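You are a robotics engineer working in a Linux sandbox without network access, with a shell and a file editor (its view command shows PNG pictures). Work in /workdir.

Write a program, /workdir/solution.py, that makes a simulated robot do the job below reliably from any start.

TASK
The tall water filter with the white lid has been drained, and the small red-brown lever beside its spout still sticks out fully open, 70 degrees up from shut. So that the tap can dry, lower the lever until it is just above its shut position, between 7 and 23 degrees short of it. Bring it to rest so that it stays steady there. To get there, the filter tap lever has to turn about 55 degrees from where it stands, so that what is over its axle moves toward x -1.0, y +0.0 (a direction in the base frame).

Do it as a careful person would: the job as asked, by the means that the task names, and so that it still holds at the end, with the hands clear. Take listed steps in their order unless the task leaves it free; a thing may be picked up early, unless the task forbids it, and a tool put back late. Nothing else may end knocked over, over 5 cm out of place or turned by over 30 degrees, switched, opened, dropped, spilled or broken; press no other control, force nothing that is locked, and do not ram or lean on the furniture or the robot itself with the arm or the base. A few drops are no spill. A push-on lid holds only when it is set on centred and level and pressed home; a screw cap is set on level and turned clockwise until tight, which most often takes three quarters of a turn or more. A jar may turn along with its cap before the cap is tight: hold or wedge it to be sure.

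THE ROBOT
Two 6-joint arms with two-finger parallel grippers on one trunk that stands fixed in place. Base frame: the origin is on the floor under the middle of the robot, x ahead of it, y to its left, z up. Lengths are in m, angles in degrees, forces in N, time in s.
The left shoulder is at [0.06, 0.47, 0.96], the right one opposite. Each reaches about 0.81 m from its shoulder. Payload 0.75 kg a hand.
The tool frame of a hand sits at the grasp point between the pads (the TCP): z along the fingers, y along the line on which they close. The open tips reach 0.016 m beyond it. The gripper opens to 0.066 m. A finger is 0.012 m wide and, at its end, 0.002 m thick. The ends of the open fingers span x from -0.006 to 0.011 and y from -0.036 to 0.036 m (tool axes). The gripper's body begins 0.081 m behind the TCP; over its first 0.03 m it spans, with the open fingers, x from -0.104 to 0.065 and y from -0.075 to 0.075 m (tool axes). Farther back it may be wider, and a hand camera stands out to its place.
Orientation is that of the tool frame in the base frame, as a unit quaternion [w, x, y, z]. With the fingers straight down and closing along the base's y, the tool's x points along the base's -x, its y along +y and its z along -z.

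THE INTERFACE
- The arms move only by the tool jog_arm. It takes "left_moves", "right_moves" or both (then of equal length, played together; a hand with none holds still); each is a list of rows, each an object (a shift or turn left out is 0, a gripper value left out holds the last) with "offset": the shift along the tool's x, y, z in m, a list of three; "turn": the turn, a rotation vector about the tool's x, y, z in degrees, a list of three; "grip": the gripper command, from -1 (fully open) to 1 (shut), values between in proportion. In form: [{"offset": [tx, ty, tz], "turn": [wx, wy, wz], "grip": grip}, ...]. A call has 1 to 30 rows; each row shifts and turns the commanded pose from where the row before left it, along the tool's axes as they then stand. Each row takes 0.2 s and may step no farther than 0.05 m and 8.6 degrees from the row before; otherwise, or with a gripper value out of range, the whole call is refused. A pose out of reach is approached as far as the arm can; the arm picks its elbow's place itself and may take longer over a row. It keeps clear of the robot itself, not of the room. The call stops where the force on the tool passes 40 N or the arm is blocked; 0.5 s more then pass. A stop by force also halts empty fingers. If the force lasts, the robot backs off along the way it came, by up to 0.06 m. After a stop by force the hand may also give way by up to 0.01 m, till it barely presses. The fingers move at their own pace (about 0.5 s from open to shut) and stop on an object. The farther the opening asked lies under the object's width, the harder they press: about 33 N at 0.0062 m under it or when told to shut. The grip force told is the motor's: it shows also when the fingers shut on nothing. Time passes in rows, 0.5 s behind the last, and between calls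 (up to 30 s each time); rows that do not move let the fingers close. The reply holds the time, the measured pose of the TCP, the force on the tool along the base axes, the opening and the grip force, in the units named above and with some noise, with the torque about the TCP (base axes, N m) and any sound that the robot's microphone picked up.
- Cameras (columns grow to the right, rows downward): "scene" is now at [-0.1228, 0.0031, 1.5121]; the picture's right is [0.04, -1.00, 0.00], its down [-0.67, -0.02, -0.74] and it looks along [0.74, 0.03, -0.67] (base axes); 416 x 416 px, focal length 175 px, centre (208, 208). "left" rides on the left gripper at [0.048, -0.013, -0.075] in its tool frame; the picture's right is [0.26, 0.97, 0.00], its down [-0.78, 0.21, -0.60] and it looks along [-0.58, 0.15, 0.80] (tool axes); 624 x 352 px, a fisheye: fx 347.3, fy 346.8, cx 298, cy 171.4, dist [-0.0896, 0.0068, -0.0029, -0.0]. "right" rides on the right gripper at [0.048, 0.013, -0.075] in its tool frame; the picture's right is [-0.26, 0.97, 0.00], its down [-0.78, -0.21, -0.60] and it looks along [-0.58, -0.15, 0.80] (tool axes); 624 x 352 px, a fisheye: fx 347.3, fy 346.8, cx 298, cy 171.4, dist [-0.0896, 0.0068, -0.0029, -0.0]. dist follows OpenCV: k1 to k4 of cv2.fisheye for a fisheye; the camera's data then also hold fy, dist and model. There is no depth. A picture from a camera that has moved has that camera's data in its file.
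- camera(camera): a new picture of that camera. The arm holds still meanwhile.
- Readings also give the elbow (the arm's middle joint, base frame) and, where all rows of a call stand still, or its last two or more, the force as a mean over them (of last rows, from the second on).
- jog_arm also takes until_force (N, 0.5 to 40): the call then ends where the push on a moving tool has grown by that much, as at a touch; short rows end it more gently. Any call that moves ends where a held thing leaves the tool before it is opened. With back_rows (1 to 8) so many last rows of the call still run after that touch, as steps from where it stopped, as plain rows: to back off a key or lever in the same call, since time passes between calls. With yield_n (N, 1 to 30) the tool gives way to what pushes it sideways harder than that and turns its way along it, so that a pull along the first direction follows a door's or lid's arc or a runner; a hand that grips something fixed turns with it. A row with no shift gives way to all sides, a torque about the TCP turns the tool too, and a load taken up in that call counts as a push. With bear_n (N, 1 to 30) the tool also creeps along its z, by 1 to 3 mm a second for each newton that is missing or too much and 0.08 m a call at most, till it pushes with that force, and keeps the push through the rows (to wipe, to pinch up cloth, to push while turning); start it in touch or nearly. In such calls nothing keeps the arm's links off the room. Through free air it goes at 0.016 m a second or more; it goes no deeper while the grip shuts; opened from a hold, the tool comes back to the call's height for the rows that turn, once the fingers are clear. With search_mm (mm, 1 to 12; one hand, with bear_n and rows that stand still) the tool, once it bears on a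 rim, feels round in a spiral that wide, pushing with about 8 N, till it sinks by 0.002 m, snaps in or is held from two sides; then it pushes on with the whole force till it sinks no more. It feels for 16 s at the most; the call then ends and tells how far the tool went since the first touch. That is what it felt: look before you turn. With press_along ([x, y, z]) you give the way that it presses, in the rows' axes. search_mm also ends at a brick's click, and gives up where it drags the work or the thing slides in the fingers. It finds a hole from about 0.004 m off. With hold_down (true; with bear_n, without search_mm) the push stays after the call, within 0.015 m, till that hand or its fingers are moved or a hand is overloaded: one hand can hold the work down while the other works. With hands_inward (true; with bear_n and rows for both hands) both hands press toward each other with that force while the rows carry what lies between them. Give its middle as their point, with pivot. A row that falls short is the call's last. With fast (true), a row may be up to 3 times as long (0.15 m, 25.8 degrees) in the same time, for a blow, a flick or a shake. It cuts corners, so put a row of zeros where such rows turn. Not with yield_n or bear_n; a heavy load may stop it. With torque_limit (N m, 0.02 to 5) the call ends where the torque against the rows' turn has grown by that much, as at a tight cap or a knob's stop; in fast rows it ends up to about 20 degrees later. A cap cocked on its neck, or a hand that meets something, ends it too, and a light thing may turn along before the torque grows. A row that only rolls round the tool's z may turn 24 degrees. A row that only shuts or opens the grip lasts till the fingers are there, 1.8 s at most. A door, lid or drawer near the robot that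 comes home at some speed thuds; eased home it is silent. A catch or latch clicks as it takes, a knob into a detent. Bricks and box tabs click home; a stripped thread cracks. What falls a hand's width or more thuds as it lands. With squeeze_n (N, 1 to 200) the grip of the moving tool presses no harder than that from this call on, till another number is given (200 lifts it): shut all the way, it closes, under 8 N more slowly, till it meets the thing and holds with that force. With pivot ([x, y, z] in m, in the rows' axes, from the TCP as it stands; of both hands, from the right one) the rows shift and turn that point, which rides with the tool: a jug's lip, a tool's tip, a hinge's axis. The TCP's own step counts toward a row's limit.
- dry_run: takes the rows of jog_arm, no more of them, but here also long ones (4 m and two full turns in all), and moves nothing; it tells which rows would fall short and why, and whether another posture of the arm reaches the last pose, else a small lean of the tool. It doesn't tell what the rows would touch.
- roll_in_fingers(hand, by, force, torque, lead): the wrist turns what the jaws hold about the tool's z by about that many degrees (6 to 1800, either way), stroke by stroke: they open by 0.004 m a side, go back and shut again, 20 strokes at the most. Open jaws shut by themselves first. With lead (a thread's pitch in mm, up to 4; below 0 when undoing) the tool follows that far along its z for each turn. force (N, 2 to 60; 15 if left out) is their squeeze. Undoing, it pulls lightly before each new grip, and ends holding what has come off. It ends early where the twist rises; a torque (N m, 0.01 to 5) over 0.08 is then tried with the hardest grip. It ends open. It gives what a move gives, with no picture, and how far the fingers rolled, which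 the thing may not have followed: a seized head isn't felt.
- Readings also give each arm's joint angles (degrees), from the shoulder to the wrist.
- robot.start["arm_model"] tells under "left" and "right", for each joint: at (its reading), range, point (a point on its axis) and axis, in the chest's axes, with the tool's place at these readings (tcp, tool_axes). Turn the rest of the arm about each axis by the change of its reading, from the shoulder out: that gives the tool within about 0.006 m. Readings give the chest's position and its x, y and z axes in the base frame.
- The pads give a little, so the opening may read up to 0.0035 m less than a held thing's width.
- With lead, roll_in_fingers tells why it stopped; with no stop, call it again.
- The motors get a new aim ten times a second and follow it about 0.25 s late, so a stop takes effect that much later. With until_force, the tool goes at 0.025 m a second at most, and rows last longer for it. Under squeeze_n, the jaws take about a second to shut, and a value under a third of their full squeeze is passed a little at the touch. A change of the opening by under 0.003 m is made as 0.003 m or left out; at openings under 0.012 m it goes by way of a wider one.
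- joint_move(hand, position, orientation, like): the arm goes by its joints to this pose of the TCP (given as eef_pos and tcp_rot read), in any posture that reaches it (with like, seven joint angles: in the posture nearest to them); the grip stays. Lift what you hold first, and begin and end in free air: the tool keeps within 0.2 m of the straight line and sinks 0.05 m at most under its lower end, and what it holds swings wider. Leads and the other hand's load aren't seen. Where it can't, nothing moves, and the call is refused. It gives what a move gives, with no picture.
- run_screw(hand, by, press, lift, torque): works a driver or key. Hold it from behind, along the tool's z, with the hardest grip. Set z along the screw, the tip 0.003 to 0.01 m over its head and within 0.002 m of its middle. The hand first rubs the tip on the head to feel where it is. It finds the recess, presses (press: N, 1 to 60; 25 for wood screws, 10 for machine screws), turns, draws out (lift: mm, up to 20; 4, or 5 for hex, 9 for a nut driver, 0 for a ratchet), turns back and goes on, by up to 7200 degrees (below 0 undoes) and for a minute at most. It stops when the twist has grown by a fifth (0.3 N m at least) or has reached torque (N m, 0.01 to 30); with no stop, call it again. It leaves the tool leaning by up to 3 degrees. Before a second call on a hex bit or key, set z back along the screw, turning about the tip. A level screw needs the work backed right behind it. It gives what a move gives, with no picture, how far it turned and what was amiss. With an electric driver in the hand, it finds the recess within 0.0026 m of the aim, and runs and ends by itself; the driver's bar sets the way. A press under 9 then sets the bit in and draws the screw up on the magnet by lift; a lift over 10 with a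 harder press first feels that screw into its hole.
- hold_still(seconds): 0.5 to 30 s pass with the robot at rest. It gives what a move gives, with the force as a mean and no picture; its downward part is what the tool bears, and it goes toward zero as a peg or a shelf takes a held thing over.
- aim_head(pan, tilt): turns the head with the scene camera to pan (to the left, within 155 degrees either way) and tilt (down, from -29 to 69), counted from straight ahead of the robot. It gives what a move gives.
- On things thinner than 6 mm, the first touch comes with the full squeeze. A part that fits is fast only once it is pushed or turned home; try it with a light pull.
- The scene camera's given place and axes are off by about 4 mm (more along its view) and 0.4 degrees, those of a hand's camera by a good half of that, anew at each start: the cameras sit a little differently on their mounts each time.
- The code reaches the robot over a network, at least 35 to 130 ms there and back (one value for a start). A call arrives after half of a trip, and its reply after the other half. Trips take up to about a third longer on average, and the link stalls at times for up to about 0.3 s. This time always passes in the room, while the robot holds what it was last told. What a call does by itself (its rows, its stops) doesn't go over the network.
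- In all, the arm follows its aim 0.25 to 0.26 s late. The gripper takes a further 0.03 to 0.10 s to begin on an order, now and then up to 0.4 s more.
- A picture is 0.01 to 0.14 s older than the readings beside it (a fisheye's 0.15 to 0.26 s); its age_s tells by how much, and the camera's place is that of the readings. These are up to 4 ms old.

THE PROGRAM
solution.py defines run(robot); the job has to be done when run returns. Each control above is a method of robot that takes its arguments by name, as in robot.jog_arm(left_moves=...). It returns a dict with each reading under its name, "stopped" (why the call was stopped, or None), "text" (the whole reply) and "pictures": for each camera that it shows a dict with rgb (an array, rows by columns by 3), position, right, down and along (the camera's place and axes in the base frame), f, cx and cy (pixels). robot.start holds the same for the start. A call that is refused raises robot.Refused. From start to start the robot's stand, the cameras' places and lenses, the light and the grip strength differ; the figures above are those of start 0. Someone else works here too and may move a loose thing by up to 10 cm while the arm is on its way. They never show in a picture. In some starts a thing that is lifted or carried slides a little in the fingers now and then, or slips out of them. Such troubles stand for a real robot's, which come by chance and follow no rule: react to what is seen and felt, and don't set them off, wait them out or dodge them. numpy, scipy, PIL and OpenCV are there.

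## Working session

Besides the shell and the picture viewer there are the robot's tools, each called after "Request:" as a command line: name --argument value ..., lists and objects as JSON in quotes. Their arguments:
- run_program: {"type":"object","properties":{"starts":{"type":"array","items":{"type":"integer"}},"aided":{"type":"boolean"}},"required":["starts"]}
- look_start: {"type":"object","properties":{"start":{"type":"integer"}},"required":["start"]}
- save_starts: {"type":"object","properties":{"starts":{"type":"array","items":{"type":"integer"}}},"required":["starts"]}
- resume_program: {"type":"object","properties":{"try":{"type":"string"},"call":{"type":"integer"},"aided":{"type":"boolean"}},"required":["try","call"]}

Start 0 reads:
time: 0.0
left_eef_pos: [0.272, 0.1021, 1.1572]
left_tcp_rot: [-0.002, 0.001, 1.0, 0.006]
left_ft_force: [1.2, -1.9, 1.9]
left_ft_torque: [0.03, -0.03, 0.0]
left_opening: 0.066
left_finger_force: 0.1
left_joint angles: [60.1, 20.4, 0.0, 42.6, 0.0, 117.8, 59.9]
left_elbow: [0.1401, 0.331, 1.2208]
right_eef_pos: [0.3019, -0.1862, 1.1582]
right_tcp_rot: [-0.003, -0.001, 1.0, -0.005]
right_ft_force: [0.2, 0.0, -0.6]
right_ft_torque: [-0.03, 0.05, 0.02]
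right_opening: 0.066
right_finger_force: 0.0
right_joint angles: [49.6, 6.8, 0.0, 62.3, 0.0, 111.5, 49.5]
right_elbow: [0.1211, -0.398, 1.251]
chest position: [0.0001, 0.0001, 0.96]
chest axes: [[1.0, 0.0, 0.0], [0.0, 1.0, 0.0], [0.0, 0.0, 1.0]]
head pan, tilt: [2.1, 42.3]
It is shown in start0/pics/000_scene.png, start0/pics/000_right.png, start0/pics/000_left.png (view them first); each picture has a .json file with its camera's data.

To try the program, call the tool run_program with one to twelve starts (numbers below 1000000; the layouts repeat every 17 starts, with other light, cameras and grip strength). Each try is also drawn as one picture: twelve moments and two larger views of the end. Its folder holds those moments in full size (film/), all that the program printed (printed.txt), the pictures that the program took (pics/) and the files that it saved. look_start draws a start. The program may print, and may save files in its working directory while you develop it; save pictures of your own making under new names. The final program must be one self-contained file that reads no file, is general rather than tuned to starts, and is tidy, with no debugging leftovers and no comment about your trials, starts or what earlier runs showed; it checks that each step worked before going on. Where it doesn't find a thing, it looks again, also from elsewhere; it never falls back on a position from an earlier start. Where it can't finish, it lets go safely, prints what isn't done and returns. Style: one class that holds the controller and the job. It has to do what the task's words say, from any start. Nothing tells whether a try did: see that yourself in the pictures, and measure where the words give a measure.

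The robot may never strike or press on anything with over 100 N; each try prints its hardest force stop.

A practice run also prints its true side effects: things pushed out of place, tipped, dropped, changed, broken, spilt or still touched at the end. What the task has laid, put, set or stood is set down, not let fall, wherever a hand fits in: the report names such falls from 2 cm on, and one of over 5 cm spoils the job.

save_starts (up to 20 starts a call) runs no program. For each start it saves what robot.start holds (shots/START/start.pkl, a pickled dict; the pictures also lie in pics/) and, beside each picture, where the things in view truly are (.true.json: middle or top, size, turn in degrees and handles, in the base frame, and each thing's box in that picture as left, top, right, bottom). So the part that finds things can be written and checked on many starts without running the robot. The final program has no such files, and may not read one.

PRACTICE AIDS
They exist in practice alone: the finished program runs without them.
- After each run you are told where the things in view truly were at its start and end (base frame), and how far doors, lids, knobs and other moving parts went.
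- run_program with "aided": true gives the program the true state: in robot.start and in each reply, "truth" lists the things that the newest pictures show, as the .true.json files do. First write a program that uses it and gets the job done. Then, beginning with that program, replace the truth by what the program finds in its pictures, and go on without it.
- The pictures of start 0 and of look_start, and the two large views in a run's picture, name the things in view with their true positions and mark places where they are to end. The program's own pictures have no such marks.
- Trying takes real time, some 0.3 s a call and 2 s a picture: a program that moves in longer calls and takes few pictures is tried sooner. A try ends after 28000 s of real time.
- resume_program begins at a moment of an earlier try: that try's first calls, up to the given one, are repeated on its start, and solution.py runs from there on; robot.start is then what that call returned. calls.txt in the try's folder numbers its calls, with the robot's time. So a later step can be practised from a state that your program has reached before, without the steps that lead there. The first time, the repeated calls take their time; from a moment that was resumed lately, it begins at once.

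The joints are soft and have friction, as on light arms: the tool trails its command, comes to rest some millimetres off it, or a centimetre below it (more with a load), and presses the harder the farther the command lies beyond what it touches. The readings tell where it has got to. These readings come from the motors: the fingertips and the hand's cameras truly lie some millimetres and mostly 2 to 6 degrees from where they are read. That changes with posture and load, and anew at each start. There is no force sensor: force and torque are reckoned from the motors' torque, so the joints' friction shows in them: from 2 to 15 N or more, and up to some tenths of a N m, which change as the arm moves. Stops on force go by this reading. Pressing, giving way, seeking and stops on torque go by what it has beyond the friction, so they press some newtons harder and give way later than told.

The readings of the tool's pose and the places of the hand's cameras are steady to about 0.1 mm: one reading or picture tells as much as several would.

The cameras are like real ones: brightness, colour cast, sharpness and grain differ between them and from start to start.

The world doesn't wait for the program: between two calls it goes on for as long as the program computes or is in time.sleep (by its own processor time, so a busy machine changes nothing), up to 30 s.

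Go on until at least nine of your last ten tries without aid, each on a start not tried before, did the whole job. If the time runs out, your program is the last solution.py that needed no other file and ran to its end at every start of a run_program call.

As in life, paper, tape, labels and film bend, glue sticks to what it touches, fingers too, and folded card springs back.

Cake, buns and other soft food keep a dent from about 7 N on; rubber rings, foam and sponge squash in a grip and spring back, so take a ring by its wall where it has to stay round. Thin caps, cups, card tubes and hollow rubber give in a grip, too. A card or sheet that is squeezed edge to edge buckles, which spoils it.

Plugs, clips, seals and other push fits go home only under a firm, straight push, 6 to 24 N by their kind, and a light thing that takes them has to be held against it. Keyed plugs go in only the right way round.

```bash
cd /workdir; ls -laR . | head -50; cat start0/pics/*.json; nproc; free -g; python3 -c "import cv2, numpy, scipy; print(cv2.__version__, numpy.__version__, scipy.__version__)"
```

```text
.:
total 16
drwxr-xr-x  4 agent agent 4096 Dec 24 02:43 .
drwxr-xr-x 22 root  root  4096 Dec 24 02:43 ..
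drwxr-xr-x  2 agent agent 4096 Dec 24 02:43 pics
drwxr-xr-x  3 agent agent 4096 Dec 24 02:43 start0

./pics:
total 8
drwxr-xr-x 2 agent agent 4096 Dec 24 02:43 .
drwxr-xr-x 4 agent agent 4096 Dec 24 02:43 ..

./start0:
total 12
drwxr-xr-x 3 agent agent 4096 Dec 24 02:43 .
drwxr-xr-x 4 agent agent 4096 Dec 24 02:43 ..
drwxr-xr-x 2 agent agent 4096 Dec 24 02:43 pics

./start0/pics:
total 852
drwxr-xr-x 2 agent agent   4096 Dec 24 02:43 .
drwxr-xr-x 3 agent agent   4096 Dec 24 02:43 ..
-rw-r--r-- 1 agent agent    270 Jan  1  1970 000_left.json
-rw-r--r-- 1 agent agent 267440 Jan  1  1970 000_left.png
-rw-r--r-- 1 agent agent    276 Jan  1  1970 000_right.json
-rw-r--r-- 1 agent agent 342047 Jan  1  1970 000_right.png
-rw-r--r-- 1 agent agent    199 Jan  1  1970 000_scene.json
-rw-r--r-- 1 agent agent 236253 Jan  1  1970 000_scene.png
{"position": [0.224, 0.088, 1.2324], "right": [-0.2557, 0.9666, 0.0111], "down": [0.7799, 0.1995, 0.5933], "along": [0.5713, 0.1603, -0.805], "f": 347.3, "cx": 298.0, "cy": 171.4, "fy": 346.8, "dist": [-0.0896, 0.0068, -0.0029, -0.0], "model": "fisheye", "age_s": 0.229}{"position": [0.2544, -0.1726, 1.2329], "right": [0.2539, 0.9672, -0.0117], "down": [0.7807, -0.1979, 0.5927], "along": [0.5709, -0.1597, -0.8053], "f": 347.3, "cx": 298.0, "cy": 171.4, "fy": 346.8, "dist": [-0.0896, 0.0068, -0.0029, -0.0], "model": "fisheye", "age_s": 0.188}{"position": [-0.1228, 0.0031, 1.5121], "right": [0.0366, -0.9993, 0.0], "down": [-0.6728, -0.0246, -0.7394], "along": [0.7389, 0.0271, -0.6733], "f": 174.6, "cx": 208.0, "cy": 208.0, "age_s": 0.025}2
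               total        used        free      shared  buff/cache   available
Mem:               3           0           3           0           0           3
Swap:              0           0           0
4.12.0 2.3.5 1.16.1
```

View /workdir/start0/pics/000_scene.png

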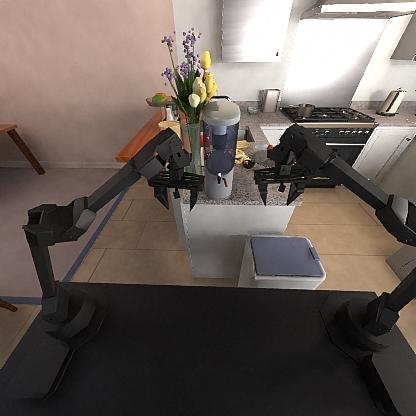

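View /workdir/start0/pics/000_right.png

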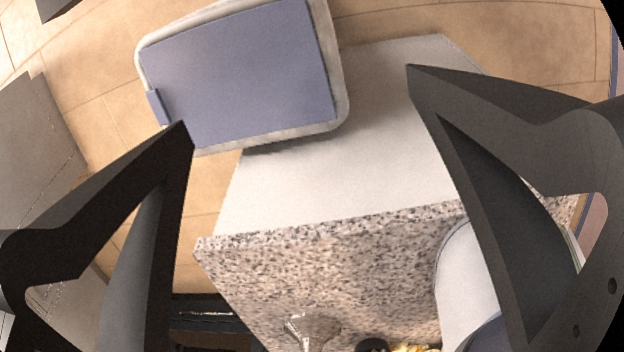

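View /workdir/start0/pics/000_left.png

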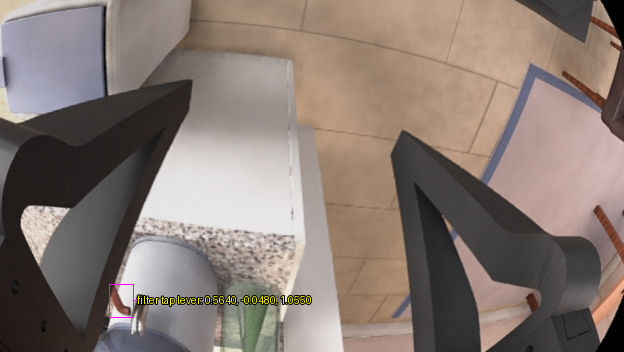

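Request:
save_starts --starts '[0,1,2,3,4,5,6,7,8,9,10,11,12,13,14,15,16]'

```text
shots/0: start.pkl, pics/000_scene.true.json, pics/000_right.true.json, pics/000_left.true.json
shots/1: start.pkl, pics/000_scene.true.json, pics/000_right.true.json, pics/000_left.true.json
shots/2: start.pkl, pics/000_scene.true.json, pics/000_right.true.json, pics/000_left.true.json
shots/3: start.pkl, pics/000_scene.true.json, pics/000_right.true.json, pics/000_left.true.json
shots/4: start.pkl, pics/000_scene.true.json, pics/000_right.true.json, pics/000_left.true.json
shots/5: start.pkl, pics/000_scene.true.json, pics/000_right.true.json, pics/000_left.true.json
shots/6: start.pkl, pics/000_scene.true.json, pics/000_right.true.json, pics/000_left.true.json
shots/7: start.pkl, pics/000_scene.true.json, pics/000_right.true.json, pics/000_left.true.json
shots/8: start.pkl, pics/000_scene.true.json, pics/000_right.true.json, pics/000_left.true.json
shots/9: start.pkl, pics/000_scene.true.json, pics/000_right.true.json, pics/000_left.true.json
shots/10: start.pkl, pics/000_scene.true.json, pics/000_right.true.json, pics/000_left.true.json
shots/11: start.pkl, pics/000_scene.true.json, pics/000_right.true.json, pics/000_left.true.json
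shots/12: start.pkl, pics/000_scene.true.json, pics/000_right.true.json, pics/000_left.true.json
shots/13: start.pkl, pics/000_scene.true.json, pics/000_right.true.json, pics/000_left.true.json
shots/14: start.pkl, pics/000_scene.true.json, pics/000_right.true.json, pics/000_left.true.json
shots/15: start.pkl, pics/000_scene.true.json, pics/000_right.true.json, pics/000_left.true.json
shots/16: start.pkl, pics/000_scene.true.json, pics/000_right.true.json, pics/000_left.true.json
```

Request:
look_start --start 1

```text
time: 0.0
left_eef_pos: [0.2992, 0.1906, 1.1588]
left_tcp_rot: [-0.002, 0.0, 1.0, 0.003]
left_ft_force: [0.8, 0.3, 0.3]
left_ft_torque: [0.0, 0.02, -0.02]
left_opening: 0.066
left_finger_force: 0.0
left_joint angles: [49.5, 5.6, 0.0, 63.7, -0.1, 111.2, 49.4]
left_elbow: [0.1179, 0.403, 1.2531]
right_eef_pos: [0.3006, -0.4698, 1.1577]
right_tcp_rot: [-0.004, -0.002, 1.0, 0.0]
right_ft_force: [0.0, 0.5, 0.0]
right_ft_torque: [-0.02, -0.01, 0.0]
right_opening: 0.066
right_finger_force: 0.0
right_joint angles: [0.0, -19.2, 0.0, 90.8, 0.0, 108.9, -0.2]
right_elbow: [0.0179, -0.4699, 1.263]
chest position: [0.0001, 0.0001, 0.9598]
chest axes: [[1.0, 0.0, 0.0], [0.0, 1.0, 0.0], [0.0, 0.0, 1.0]]
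head pan, tilt: [4.1, 47.1]
pictures: runs/002_start1/pics/000_scene.png, runs/002_start1/pics/000_right.png, runs/002_start1/pics/000_left.png
```

```bash
cd /workdir; for s in $(seq 0 16); do echo "== $s"; for c in scene left right; do echo -n "$c: "; cat shots/$s/pics/000_$c.true.json; echo; done; done; python3 -c "
import pickle
d=pickle.load(open('shots/0/start.pkl','rb'))
for k,v in d.items():
    if k=='pictures':
        for c,p in v.items(): print(c,{a:(b if a!='rgb' else b.shape) for a,b in p.items()})
    else: print(k,':',v)
"
```

```text
== 0
scene: {"time_s": 0.0, "things": [{"name": "filter tap lever", "centre": [0.564, -0.048, 1.055], "handles": [[0.551, -0.053, 1.052]], "moves": "turns", "axis": [0.0, 1.0, 0.0], "pivot": [0.58, -0.035, 1.06], "now": 70.0, "shut_open": [0.0, 70.0]}]}
left: {"time_s": 0.0, "things": [{"name": "filter tap lever", "centre": [0.564, -0.048, 1.055], "handles": [[0.551, -0.053, 1.052]], "moves": "turns", "axis": [0.0, 1.0, 0.0], "pivot": [0.58, -0.035, 1.06], "now": 70.0, "shut_open": [0.0, 70.0], "box": [109, 284, 133, 317]}]}
right: {"time_s": 0.0, "things": [{"name": "filter tap lever", "centre": [0.564, -0.048, 1.055], "handles": [[0.551, -0.053, 1.052]], "moves": "turns", "axis": [0.0, 1.0, 0.0], "pivot": [0.58, -0.035, 1.06], "now": 70.0, "shut_open": [0.0, 70.0]}]}
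== 1
scene: {"time_s": 0.0, "things": [{"name": "filter tap lever", "centre": [0.564, 0.052, 1.055], "handles": [[0.551, 0.047, 1.052]], "moves": "turns", "axis": [0.0, 1.0, 0.0], "pivot": [0.58, 0.065, 1.06], "now": 70.0, "shut_open": [0.0, 70.0]}, {"name": "slim vase", "centre": [0.727, 0.215, 1.09], "size": [0.1, 0.099, 0.36], "yaw": -90.0, "tilt": 0, "foot_top_z": [0.91, 1.27], "box": [166, 107, 192, 176]}]}
left: {"time_s": 0.0, "things": [{"name": "filter tap lever", "centre": [0.564, 0.052, 1.055], "handles": [[0.551, 0.047, 1.052]], "moves": "turns", "axis": [0.0, 1.0, 0.0], "pivot": [0.58, 0.065, 1.06], "now": 70.0, "shut_open": [0.0, 70.0], "box": [105, 260, 128, 294]}, {"name": "slim vase", "centre": [0.727, 0.215, 1.09], "size": [0.1, 0.099, 0.36], "yaw": -90.0, "tilt": 0, "foot_top_z": [0.91, 1.27], "box": [163, 261, 286, 455]}]}
right: {"time_s": 0.0, "things": [{"name": "filter tap lever", "centre": [0.564, 0.052, 1.055], "handles": [[0.551, 0.047, 1.052]], "moves": "turns", "axis": [0.0, 1.0, 0.0], "pivot": [0.58, 0.065, 1.06], "now": 70.0, "shut_open": [0.0, 70.0]}, {"name": "slim vase", "centre": [0.727, 0.215, 1.09], "size": [0.1, 0.099, 0.36], "yaw": -90.0, "tilt": 0, "foot_top_z": [0.91, 1.27]}]}
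== 2
scene: {"time_s": 0.0, "things": [{"name": "filter tap lever", "centre": [0.564, 0.002, 1.055], "handles": [[0.551, -0.003, 1.052]], "moves": "turns", "axis": [0.0, 1.0, 0.0], "pivot": [0.58, 0.015, 1.06], "now": 70.0, "shut_open": [0.0, 70.0], "box": [208, 212, 214, 222]}]}
left: {"time_s": 0.0, "things": [{"name": "filter tap lever", "centre": [0.564, 0.002, 1.055], "handles": [[0.551, -0.003, 1.052]], "moves": "turns", "axis": [0.0, 1.0, 0.0], "pivot": [0.58, 0.015, 1.06], "now": 70.0, "shut_open": [0.0, 70.0], "box": [113, 278, 139, 317]}]}
right: {"time_s": 0.0, "things": [{"name": "filter tap lever", "centre": [0.564, 0.002, 1.055], "handles": [[0.551, -0.003, 1.052]], "moves": "turns", "axis": [0.0, 1.0, 0.0], "pivot": [0.58, 0.015, 1.06], "now": 70.0, "shut_open": [0.0, 70.0], "box": [457, 273, 483, 310]}]}
== 3
scene: {"time_s": 0.0, "things": [{"name": "filter tap lever", "centre": [0.564, -0.048, 1.055], "handles": [[0.551, -0.053, 1.052]], "moves": "turns", "axis": [0.0, 1.0, 0.0], "pivot": [0.58, -0.035, 1.06], "now": 70.0, "shut_open": [0.0, 70.0]}]}
left: {"time_s": 0.0, "things": [{"name": "filter tap lever", "centre": [0.564, -0.048, 1.055], "handles": [[0.551, -0.053, 1.052]], "moves": "turns", "axis": [0.0, 1.0, 0.0], "pivot": [0.58, -0.035, 1.06], "now": 70.0, "shut_open": [0.0, 70.0]}]}
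right: {"time_s": 0.0, "things": [{"name": "filter tap lever", "centre": [0.564, -0.048, 1.055], "handles": [[0.551, -0.053, 1.052]], "moves": "turns", "axis": [0.0, 1.0, 0.0], "pivot": [0.58, -0.035, 1.06], "now": 70.0, "shut_open": [0.0, 70.0], "box": [428, 282, 458, 319]}]}
== 4
scene: {"time_s": 0.0, "things": [{"name": "filter tap lever", "centre": [0.564, 0.052, 1.055], "handles": [[0.551, 0.047, 1.052]], "moves": "turns", "axis": [0.0, 1.0, 0.0], "pivot": [0.58, 0.065, 1.06], "now": 70.0, "shut_open": [0.0, 70.0], "box": [174, 230, 181, 242]}, {"name": "slim vase", "centre": [0.727, 0.215, 1.09], "size": [0.1, 0.099, 0.36], "yaw": -90.0, "tilt": 0, "foot_top_z": [0.91, 1.27], "box": [120, 165, 157, 248]}]}
left: {"time_s": 0.0, "things": [{"name": "filter tap lever", "centre": [0.564, 0.052, 1.055], "handles": [[0.551, 0.047, 1.052]], "moves": "turns", "axis": [0.0, 1.0, 0.0], "pivot": [0.58, 0.065, 1.06], "now": 70.0, "shut_open": [0.0, 70.0], "box": [98, 274, 121, 306]}, {"name": "slim vase", "centre": [0.727, 0.215, 1.09], "size": [0.1, 0.099, 0.36], "yaw": -90.0, "tilt": 0, "foot_top_z": [0.91, 1.27], "box": [170, 264, 283, 463]}]}
right: {"time_s": 0.0, "things": [{"name": "filter tap lever", "centre": [0.564, 0.052, 1.055], "handles": [[0.551, 0.047, 1.052]], "moves": "turns", "axis": [0.0, 1.0, 0.0], "pivot": [0.58, 0.065, 1.06], "now": 70.0, "shut_open": [0.0, 70.0], "box": [455, 275, 481, 313]}, {"name": "slim vase", "centre": [0.727, 0.215, 1.09], "size": [0.1, 0.099, 0.36], "yaw": -90.0, "tilt": 0, "foot_top_z": [0.91, 1.27]}]}
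== 5
scene: {"time_s": 0.0, "things": [{"name": "filter tap lever", "centre": [0.564, 0.002, 1.055], "handles": [[0.551, -0.003, 1.052]], "moves": "turns", "axis": [0.0, 1.0, 0.0], "pivot": [0.58, 0.015, 1.06], "now": 70.0, "shut_open": [0.0, 70.0]}]}
left: {"time_s": 0.0, "things": [{"name": "filter tap lever", "centre": [0.564, 0.002, 1.055], "handles": [[0.551, -0.003, 1.052]], "moves": "turns", "axis": [0.0, 1.0, 0.0], "pivot": [0.58, 0.015, 1.06], "now": 70.0, "shut_open": [0.0, 70.0], "box": [116, 297, 143, 337]}]}
right: {"time_s": 0.0, "things": [{"name": "filter tap lever", "centre": [0.564, 0.002, 1.055], "handles": [[0.551, -0.003, 1.052]], "moves": "turns", "axis": [0.0, 1.0, 0.0], "pivot": [0.58, 0.015, 1.06], "now": 70.0, "shut_open": [0.0, 70.0], "box": [459, 274, 487, 313]}]}
== 6
scene: {"time_s": 0.0, "things": [{"name": "filter tap lever", "centre": [0.564, -0.048, 1.055], "handles": [[0.551, -0.053, 1.052]], "moves": "turns", "axis": [0.0, 1.0, 0.0], "pivot": [0.58, -0.035, 1.06], "now": 70.0, "shut_open": [0.0, 70.0], "box": [248, 180, 255, 192]}]}
left: {"time_s": 0.0, "things": [{"name": "filter tap lever", "centre": [0.564, -0.048, 1.055], "handles": [[0.551, -0.053, 1.052]], "moves": "turns", "axis": [0.0, 1.0, 0.0], "pivot": [0.58, -0.035, 1.06], "now": 70.0, "shut_open": [0.0, 70.0]}]}
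right: {"time_s": 0.0, "things": [{"name": "filter tap lever", "centre": [0.564, -0.048, 1.055], "handles": [[0.551, -0.053, 1.052]], "moves": "turns", "axis": [0.0, 1.0, 0.0], "pivot": [0.58, -0.035, 1.06], "now": 70.0, "shut_open": [0.0, 70.0], "box": [430, 272, 458, 310]}]}
== 7
scene: {"time_s": 0.0, "things": [{"name": "filter tap lever", "centre": [0.564, 0.052, 1.055], "handles": [[0.551, 0.047, 1.052]], "moves": "turns", "axis": [0.0, 1.0, 0.0], "pivot": [0.58, 0.065, 1.06], "now": 70.0, "shut_open": [0.0, 70.0]}, {"name": "slim vase", "centre": [0.727, 0.215, 1.09], "size": [0.1, 0.099, 0.36], "yaw": -90.0, "tilt": 0, "foot_top_z": [0.91, 1.27], "box": [189, 134, 211, 204]}]}
left: {"time_s": 0.0, "things": [{"name": "filter tap lever", "centre": [0.564, 0.052, 1.055], "handles": [[0.551, 0.047, 1.052]], "moves": "turns", "axis": [0.0, 1.0, 0.0], "pivot": [0.58, 0.065, 1.06], "now": 70.0, "shut_open": [0.0, 70.0], "box": [112, 286, 133, 314]}, {"name": "slim vase", "centre": [0.727, 0.215, 1.09], "size": [0.1, 0.099, 0.36], "yaw": -90.0, "tilt": 0, "foot_top_z": [0.91, 1.27], "box": [181, 281, 291, 454]}]}
right: {"time_s": 0.0, "things": [{"name": "filter tap lever", "centre": [0.564, 0.052, 1.055], "handles": [[0.551, 0.047, 1.052]], "moves": "turns", "axis": [0.0, 1.0, 0.0], "pivot": [0.58, 0.065, 1.06], "now": 70.0, "shut_open": [0.0, 70.0]}, {"name": "slim vase", "centre": [0.727, 0.215, 1.09], "size": [0.1, 0.099, 0.36], "yaw": -90.0, "tilt": 0, "foot_top_z": [0.91, 1.27]}]}
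== 8
scene: {"time_s": 0.0, "things": [{"name": "filter tap lever", "centre": [0.564, 0.002, 1.055], "handles": [[0.551, -0.003, 1.052]], "moves": "turns", "axis": [0.0, 1.0, 0.0], "pivot": [0.58, 0.015, 1.06], "now": 70.0, "shut_open": [0.0, 70.0], "box": [192, 242, 199, 253]}]}
left: {"time_s": 0.0, "things": [{"name": "filter tap lever", "centre": [0.564, 0.002, 1.055], "handles": [[0.551, -0.003, 1.052]], "moves": "turns", "axis": [0.0, 1.0, 0.0], "pivot": [0.58, 0.015, 1.06], "now": 70.0, "shut_open": [0.0, 70.0], "box": [134, 280, 160, 322]}]}
right: {"time_s": 0.0, "things": [{"name": "filter tap lever", "centre": [0.564, 0.002, 1.055], "handles": [[0.551, -0.003, 1.052]], "moves": "turns", "axis": [0.0, 1.0, 0.0], "pivot": [0.58, 0.015, 1.06], "now": 70.0, "shut_open": [0.0, 70.0], "box": [432, 284, 464, 324]}]}
== 9
scene: {"time_s": 0.0, "things": [{"name": "filter tap lever", "centre": [0.564, 0.052, 1.055], "handles": [[0.551, 0.047, 1.052]], "moves": "turns", "axis": [0.0, 1.0, 0.0], "pivot": [0.58, 0.065, 1.06], "now": 70.0, "shut_open": [0.0, 70.0]}, {"name": "slim vase", "centre": [0.727, 0.215, 1.09], "size": [0.1, 0.099, 0.36], "yaw": -90.0, "tilt": 0, "foot_top_z": [0.91, 1.27], "box": [218, 174, 238, 235]}]}
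left: {"time_s": 0.0, "things": [{"name": "filter tap lever", "centre": [0.564, 0.052, 1.055], "handles": [[0.551, 0.047, 1.052]], "moves": "turns", "axis": [0.0, 1.0, 0.0], "pivot": [0.58, 0.065, 1.06], "now": 70.0, "shut_open": [0.0, 70.0], "box": [121, 266, 149, 309]}, {"name": "slim vase", "centre": [0.727, 0.215, 1.09], "size": [0.1, 0.099, 0.36], "yaw": -90.0, "tilt": 0, "foot_top_z": [0.91, 1.27], "box": [201, 274, 305, 451]}]}
right: {"time_s": 0.0, "things": [{"name": "filter tap lever", "centre": [0.564, 0.052, 1.055], "handles": [[0.551, 0.047, 1.052]], "moves": "turns", "axis": [0.0, 1.0, 0.0], "pivot": [0.58, 0.065, 1.06], "now": 70.0, "shut_open": [0.0, 70.0]}, {"name": "slim vase", "centre": [0.727, 0.215, 1.09], "size": [0.1, 0.099, 0.36], "yaw": -90.0, "tilt": 0, "foot_top_z": [0.91, 1.27], "box": [546, 231, 576, 279]}]}
== 10
scene: {"time_s": 0.0, "things": [{"name": "filter tap lever", "centre": [0.564, 0.002, 1.055], "handles": [[0.551, -0.003, 1.052]], "moves": "turns", "axis": [0.0, 1.0, 0.0], "pivot": [0.58, 0.015, 1.06], "now": 70.0, "shut_open": [0.0, 70.0], "box": [240, 225, 246, 237]}]}
left: {"time_s": 0.0, "things": [{"name": "filter tap lever", "centre": [0.564, 0.002, 1.055], "handles": [[0.551, -0.003, 1.052]], "moves": "turns", "axis": [0.0, 1.0, 0.0], "pivot": [0.58, 0.015, 1.06], "now": 70.0, "shut_open": [0.0, 70.0], "box": [115, 283, 126, 295]}]}
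right: {"time_s": 0.0, "things": [{"name": "filter tap lever", "centre": [0.564, 0.002, 1.055], "handles": [[0.551, -0.003, 1.052]], "moves": "turns", "axis": [0.0, 1.0, 0.0], "pivot": [0.58, 0.015, 1.06], "now": 70.0, "shut_open": [0.0, 70.0], "box": [459, 273, 487, 310]}]}
== 11
scene: {"time_s": 0.0, "things": [{"name": "filter tap lever", "centre": [0.564, 0.052, 1.055], "handles": [[0.551, 0.047, 1.052]], "moves": "turns", "axis": [0.0, 1.0, 0.0], "pivot": [0.58, 0.065, 1.06], "now": 70.0, "shut_open": [0.0, 70.0]}]}
left: {"time_s": 0.0, "things": [{"name": "filter tap lever", "centre": [0.564, 0.052, 1.055], "handles": [[0.551, 0.047, 1.052]], "moves": "turns", "axis": [0.0, 1.0, 0.0], "pivot": [0.58, 0.065, 1.06], "now": 70.0, "shut_open": [0.0, 70.0], "box": [141, 269, 165, 308]}]}
right: {"time_s": 0.0, "things": [{"name": "filter tap lever", "centre": [0.564, 0.052, 1.055], "handles": [[0.551, 0.047, 1.052]], "moves": "turns", "axis": [0.0, 1.0, 0.0], "pivot": [0.58, 0.065, 1.06], "now": 70.0, "shut_open": [0.0, 70.0]}]}
== 12
scene: {"time_s": 0.0, "things": [{"name": "filter tap lever", "centre": [0.564, 0.002, 1.055], "handles": [[0.551, -0.003, 1.052]], "moves": "turns", "axis": [0.0, 1.0, 0.0], "pivot": [0.58, 0.015, 1.06], "now": 70.0, "shut_open": [0.0, 70.0], "box": [162, 246, 169, 256]}]}
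left: {"time_s": 0.0, "things": [{"name": "filter tap lever", "centre": [0.564, 0.002, 1.055], "handles": [[0.551, -0.003, 1.052]], "moves": "turns", "axis": [0.0, 1.0, 0.0], "pivot": [0.58, 0.015, 1.06], "now": 70.0, "shut_open": [0.0, 70.0], "box": [117, 275, 145, 315]}]}
right: {"time_s": 0.0, "things": [{"name": "filter tap lever", "centre": [0.564, 0.002, 1.055], "handles": [[0.551, -0.003, 1.052]], "moves": "turns", "axis": [0.0, 1.0, 0.0], "pivot": [0.58, 0.015, 1.06], "now": 70.0, "shut_open": [0.0, 70.0], "box": [457, 271, 488, 312]}]}
== 13
scene: {"time_s": 0.0, "things": [{"name": "filter tap lever", "centre": [0.564, 0.002, 1.055], "handles": [[0.551, -0.003, 1.052]], "moves": "turns", "axis": [0.0, 1.0, 0.0], "pivot": [0.58, 0.015, 1.06], "now": 70.0, "shut_open": [0.0, 70.0]}]}
left: {"time_s": 0.0, "things": [{"name": "filter tap lever", "centre": [0.564, 0.002, 1.055], "handles": [[0.551, -0.003, 1.052]], "moves": "turns", "axis": [0.0, 1.0, 0.0], "pivot": [0.58, 0.015, 1.06], "now": 70.0, "shut_open": [0.0, 70.0], "box": [162, 271, 189, 311]}]}
right: {"time_s": 0.0, "things": [{"name": "filter tap lever", "centre": [0.564, 0.002, 1.055], "handles": [[0.551, -0.003, 1.052]], "moves": "turns", "axis": [0.0, 1.0, 0.0], "pivot": [0.58, 0.015, 1.06], "now": 70.0, "shut_open": [0.0, 70.0], "box": [451, 272, 479, 310]}]}
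== 14
scene: {"time_s": 0.0, "things": [{"name": "filter tap lever", "centre": [0.564, 0.002, 1.055], "handles": [[0.551, -0.003, 1.052]], "moves": "turns", "axis": [0.0, 1.0, 0.0], "pivot": [0.58, 0.015, 1.06], "now": 70.0, "shut_open": [0.0, 70.0], "box": [167, 235, 173, 245]}]}
left: {"time_s": 0.0, "things": [{"name": "filter tap lever", "centre": [0.564, 0.002, 1.055], "handles": [[0.551, -0.003, 1.052]], "moves": "turns", "axis": [0.0, 1.0, 0.0], "pivot": [0.58, 0.015, 1.06], "now": 70.0, "shut_open": [0.0, 70.0], "box": [107, 287, 130, 319]}]}
right: {"time_s": 0.0, "things": [{"name": "filter tap lever", "centre": [0.564, 0.002, 1.055], "handles": [[0.551, -0.003, 1.052]], "moves": "turns", "axis": [0.0, 1.0, 0.0], "pivot": [0.58, 0.015, 1.06], "now": 70.0, "shut_open": [0.0, 70.0], "box": [440, 277, 471, 317]}]}
== 15
scene: {"time_s": 0.0, "things": [{"name": "filter tap lever", "centre": [0.564, 0.002, 1.055], "handles": [[0.551, -0.003, 1.052]], "moves": "turns", "axis": [0.0, 1.0, 0.0], "pivot": [0.58, 0.015, 1.06], "now": 70.0, "shut_open": [0.0, 70.0], "box": [220, 244, 226, 255]}]}
left: {"time_s": 0.0, "things": [{"name": "filter tap lever", "centre": [0.564, 0.002, 1.055], "handles": [[0.551, -0.003, 1.052]], "moves": "turns", "axis": [0.0, 1.0, 0.0], "pivot": [0.58, 0.015, 1.06], "now": 70.0, "shut_open": [0.0, 70.0], "box": [138, 274, 166, 315]}]}
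right: {"time_s": 0.0, "things": [{"name": "filter tap lever", "centre": [0.564, 0.002, 1.055], "handles": [[0.551, -0.003, 1.052]], "moves": "turns", "axis": [0.0, 1.0, 0.0], "pivot": [0.58, 0.015, 1.06], "now": 70.0, "shut_open": [0.0, 70.0], "box": [443, 265, 474, 304]}]}
== 16
scene: {"time_s": 0.0, "things": [{"name": "filter tap lever", "centre": [0.564, 0.002, 1.055], "handles": [[0.551, -0.003, 1.052]], "moves": "turns", "axis": [0.0, 1.0, 0.0], "pivot": [0.58, 0.015, 1.06], "now": 70.0, "shut_open": [0.0, 70.0], "box": [192, 163, 198, 173]}]}
left: {"time_s": 0.0, "things": [{"name": "filter tap lever", "centre": [0.564, 0.002, 1.055], "handles": [[0.551, -0.003, 1.052]], "moves": "turns", "axis": [0.0, 1.0, 0.0], "pivot": [0.58, 0.015, 1.06], "now": 70.0, "shut_open": [0.0, 70.0], "box": [112, 286, 139, 327]}]}
right: {"time_s": 0.0, "things": [{"name": "filter tap lever", "centre": [0.564, 0.002, 1.055], "handles": [[0.551, -0.003, 1.052]], "moves": "turns", "axis": [0.0, 1.0, 0.0], "pivot": [0.58, 0.015, 1.06], "now": 70.0, "shut_open": [0.0, 70.0], "box": [429, 288, 460, 328]}]}
stopped : None
text : time: 0.0
left_eef_pos: [0.272, 0.1021, 1.1572]
left_tcp_rot: [-0.002, 0.001, 1.0, 0.006]
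left_ft_force: [1.2, -1.9, 1.9]
left_ft_torque: [0.03, -0.03, 0.0]
left_opening: 0.066
left_finger_force: 0.1
left_joint angles: [60.1, 20.4, 0.0, 42.6, 0.0, 117.8, 59.9]
left_elbow: [0.1401, 0.331, 1.2208]
right_eef_pos: [0.3019, -0.1862, 1.1582]
right_tcp_rot: [-0.003, -0.001, 1.0, -0.005]
right_ft_force: [0.2, 0.0, -0.6]
right_ft_torque: [-0.03, 0.05, 0.02]
right_opening: 0.066
right_finger_force: 0.0
right_joint angles: [49.6, 6.8, 0.0, 62.3, 0.0, 111.5, 49.5]
right_elbow: [0.1211, -0.398, 1.251]
chest position: [0.0001, 0.0001, 0.96]
chest axes: [[1.0, 0.0, 0.0], [0.0, 1.0, 0.0], [0.0, 0.0, 1.0]]
head pan, tilt: [2.1, 42.3]
time : 0.0
left_eef_pos : [0.272, 0.1021, 1.1572]
left_tcp_rot : [-0.002, 0.001, 1.0, 0.006]
left_ft_force : [1.2, -1.9, 1.9]
left_ft_torque : [0.03, -0.03, 0.0]
left_opening : 0.066
left_finger_force : 0.1
left_joint angles : [60.1, 20.4, 0.0, 42.6, 0.0, 117.8, 59.9]
left_elbow : [0.1401, 0.331, 1.2208]
right_eef_pos : [0.3019, -0.1862, 1.1582]
right_tcp_rot : [-0.003, -0.001, 1.0, -0.005]
right_ft_force : [0.2, 0.0, -0.6]
right_ft_torque : [-0.03, 0.05, 0.02]
right_opening : 0.066
right_finger_force : 0.0
right_joint angles : [49.6, 6.8, 0.0, 62.3, 0.0, 111.5, 49.5]
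right_elbow : [0.1211, -0.398, 1.251]
chest position : [0.0001, 0.0001, 0.96]
chest axes : [[1.0, 0.0, 0.0], [0.0, 1.0, 0.0], [0.0, 0.0, 1.0]]
head pan, tilt : [2.1, 42.3]
scene {'position': array([-0.1228,  0.0031,  1.5121]), 'right': array([ 0.0366, -0.9993,  0.    ]), 'down': array([-0.6728, -0.0246, -0.7394]), 'along': array([ 0.7389,  0.0271, -0.6733]), 'f': 174.6, 'cx': 208.0, 'cy': 208.0, 'age_s': 0.025, 'rgb': (416, 416, 3)}
right {'position': array([ 0.2544, -0.1726,  1.2329]), 'right': array([ 0.2539,  0.9672, -0.0117]), 'down': array([ 0.7807, -0.1979,  0.5927]), 'along': array([ 0.5709, -0.1597, -0.8053]), 'f': 347.3, 'cx': 298.0, 'cy': 171.4, 'fy': 346.8, 'dist': array([-0.0896,  0.0068, -0.0029, -0.    ]), 'model': 'fisheye', 'age_s': 0.188, 'rgb': (352, 624, 3)}
left {'position': array([0.224 , 0.088 , 1.2324]), 'right': array([-0.2557,  0.9666,  0.0111]), 'down': array([0.7799, 0.1995, 0.5933]), 'along': array([ 0.5713,  0.1603, -0.805 ]), 'f': 347.3, 'cx': 298.0, 'cy': 171.4, 'fy': 346.8, 'dist': array([-0.0896,  0.0068, -0.0029, -0.    ]), 'model': 'fisheye', 'age_s': 0.229, 'rgb': (352, 624, 3)}
arm_model : {'left': {'at': [60.06, 20.36, 0.0, 42.56, -0.01, 117.83, 59.94], 'range': [[-175.0, 175.0], [-104.0, 70.0], [0.0, 0.0], [2.0, 178.0], [-175.0, 175.0], [-105.0, 126.0], [-175.0, 175.0]], 'point': [[0.06, 0.47, -0.0481], [0.06, 0.47, 0.0], [0.06, 0.47, 0.0], [0.14, 0.3312, 0.2605], [0.2288, 0.1768, 0.3516], [0.2733, 0.0997, 0.3971], [0.2726, 0.1009, 0.2924]], 'axis': [[0.0, 0.0, -1.0], [0.8666, 0.499, 0.0], [0.0, 0.0, 0.0], [0.8666, 0.499, 0.0], [-0.4443, 0.7716, -0.4552], [0.8665, 0.4991, 0.0002], [0.0064, -0.0115, 0.9999]], 'slides': [False, False, False, False, False, False, False], 'tcp': [0.2721, 0.102, 0.1974], 'tool_axes': [[-1.0, 0.0013, 0.0056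], [0.0014, 0.9999, 0.0115], [-0.0056, 0.0115, -0.9999]]}, 'right': {'at': [49.6, 6.81, 0.0, 62.31, 0.0, 111.51, 49.49], 'range': [[-175.0, 175.0], [-104.0, 70.0], [0.0, 0.0], [2.0, 178.0], [-175.0, 175.0], [-105.0, 126.0], [-175.0, 175.0]], 'point': [[0.06, -0.47, -0.048], [0.06, -0.47, 0.0], [0.06, -0.47, 0.0], [0.1214, -0.3979, 0.2908], [0.2425, -0.2555, 0.3621], [0.303, -0.1844, 0.3977], [0.3023, -0.1853, 0.293]], 'axis': [[0.0, 0.0, 1.0], [-0.7616, 0.6481, 0.0], [0.0, 0.0, 0.0], [-0.7616, 0.6481, 0.0], [0.6055, 0.7116, 0.3563], [-0.7616, 0.6481, 0.0], [-0.0072, -0.0085, -0.9999]], 'slides': [False, False, False, False, False, False, False], 'tcp': [0.3017, -0.1861, 0.198], 'tool_axes': [[-1.0, -0.0012, 0.0065], [-0.0013, 1.0, -0.0085], [-0.0065, -0.0085, -0.9999]]}}
```

```bash
cd /workdir; mkdir -p dev; cat > dev/montage.py <<'E'
import pickle, numpy as np, cv2
ims=[];
for s in range(17):
    d=pickle.load(open(f'shots/{s}/start.pkl','rb'))
    print(s, d['left_eef_pos'], d['right_eef_pos'], d['head pan, tilt'], d['pictures']['scene']['position'], d['pictures']['scene']['f'], d['pictures']['left']['f'],d['pictures']['left']['cx'],d['pictures']['left']['cy'], d['chest position'])
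    im=d['pictures']['scene']['rgb'].copy()
    cv2.putText(im,str(s),(5,400),0,1,(255,255,0),2)
    ims.append(im)
ims.append(np.zeros_like(ims[0]))
m=np.vstack([np.hstack(ims[i*3:i*3+3]) for i in range(3)])
cv2.imwrite('dev/m1.png',m[...,::-1])
m=np.vstack([np.hstack(ims[9+i*3:9+i*3+3]) for i in range(3)])
cv2.imwrite('dev/m2.png',m[...,::-1])
E
python3 dev/montage.py
```

```text
0 [0.272, 0.1021, 1.1572] [0.3019, -0.1862, 1.1582] [2.1, 42.3] [-0.1228  0.0031  1.5121] 174.6 347.3 298.0 171.4 [0.0001, 0.0001, 0.96]
1 [0.2992, 0.1906, 1.1588] [0.3006, -0.4698, 1.1577] [4.1, 47.1] [-0.1267  0.0058  1.5053] 158.5 347.3 298.0 171.4 [0.0001, 0.0001, 0.9598]
2 [0.2562, 0.1364, 1.1581] [0.2557, -0.1364, 1.1584] [1.0, 32.7] [-0.1168  0.0016  1.5267] 200.6 347.3 298.0 171.4 [0.0, 0.0001, 0.9598]
3 [0.2716, 0.1026, 1.1574] [0.2541, -0.1393, 1.1584] [12.4, 31.0] [-0.118   0.0196  1.5295] 162.7 347.3 298.0 171.4 [0.0, 0.0, 0.9599]
4 [0.3018, 0.1862, 1.1577] [0.2749, -0.093, 1.1579] [-4.6, 28.2] [-0.115  -0.0074  1.534 ] 214.9 347.3 298.0 171.4 [0.0002, -0.0001, 0.9601]
5 [0.257, 0.1347, 1.1584] [0.2636, -0.1214, 1.158] [-11.5, 45.8] [-0.1271 -0.0163  1.5071] 165.9 347.3 298.0 171.4 [-0.0002, 0.0001, 0.96]
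6 [0.2998, 0.4701, 1.1577] [0.254, -0.1404, 1.1836] [8.4, 41.0] [-0.1227  0.0125  1.514 ] 216.0 347.3 298.0 171.4 [-0.0, 0.0, 0.96]
7 [0.307, 0.1776, 1.1584] [0.2705, -0.1052, 1.1576] [11.0, 37.8] [-0.1212  0.0167  1.5189] 182.3 347.3 298.0 171.4 [-0.0001, 0.0001, 0.9599]
8 [0.2723, 0.102, 1.1579] [0.2769, -0.0881, 1.1574] [-3.4, 25.0] [-0.1139 -0.0054  1.5391] 205.7 347.3 298.0 171.4 [-0.0001, -0.0002, 0.9599]
9 [0.2972, 0.1935, 1.1579] [0.2724, -0.1001, 1.1569] [19.0, 27.8] [-0.1196  0.03    1.5346] 164.9 347.3 298.0 171.4 [0.0, -0.0, 0.9601]
10 [0.2625, 0.1236, 1.1575] [0.26, -0.1282, 1.1584] [9.7, 29.0] [-0.1164  0.0156  1.5326] 209.0 347.3 298.0 171.4 [-0.0001, -0.0001, 0.9601]
11 [0.2581, 0.1334, 1.1793] [0.279, -0.0816, 1.1573] [19.4, 43.3] [-0.1281  0.0277  1.5107] 166.8 347.3 298.0 171.4 [-0.0001, 0.0, 0.9601]
12 [0.261, 0.1272, 1.1581] [0.273, -0.0979, 1.157] [-14.4, 23.7] [-0.1164 -0.0232  1.5413] 182.3 347.3 298.0 171.4 [-0.0, 0.0001, 0.9599]
13 [0.2758, 0.0925, 1.1576] [0.2618, -0.1251, 1.1577] [6.2, 38.3] [-0.1204  0.0095  1.5182] 158.8 347.3 298.0 171.4 [0.0, -0.0003, 0.9601]
14 [0.2577, 0.1337, 1.1585] [0.2738, -0.0963, 1.1578] [-12.0, 27.2] [-0.1164 -0.0193  1.5356] 191.6 347.3 298.0 171.4 [-0.0001, 0.0002, 0.9599]
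15 [0.2774, 0.0871, 1.1573] [0.2731, -0.0978, 1.1573] [5.4, 23.7] [-0.1138  0.0089  1.5413] 192.4 347.3 298.0 171.4 [0.0, -0.0001, 0.96]
16 [0.2561, 0.1364, 1.1583] [0.2768, -0.0866, 1.158] [-4.1, 45.5] [-0.1254 -0.0059  1.5075] 184.7 347.3 298.0 171.4 [0.0001, 0.0001, 0.96]
```

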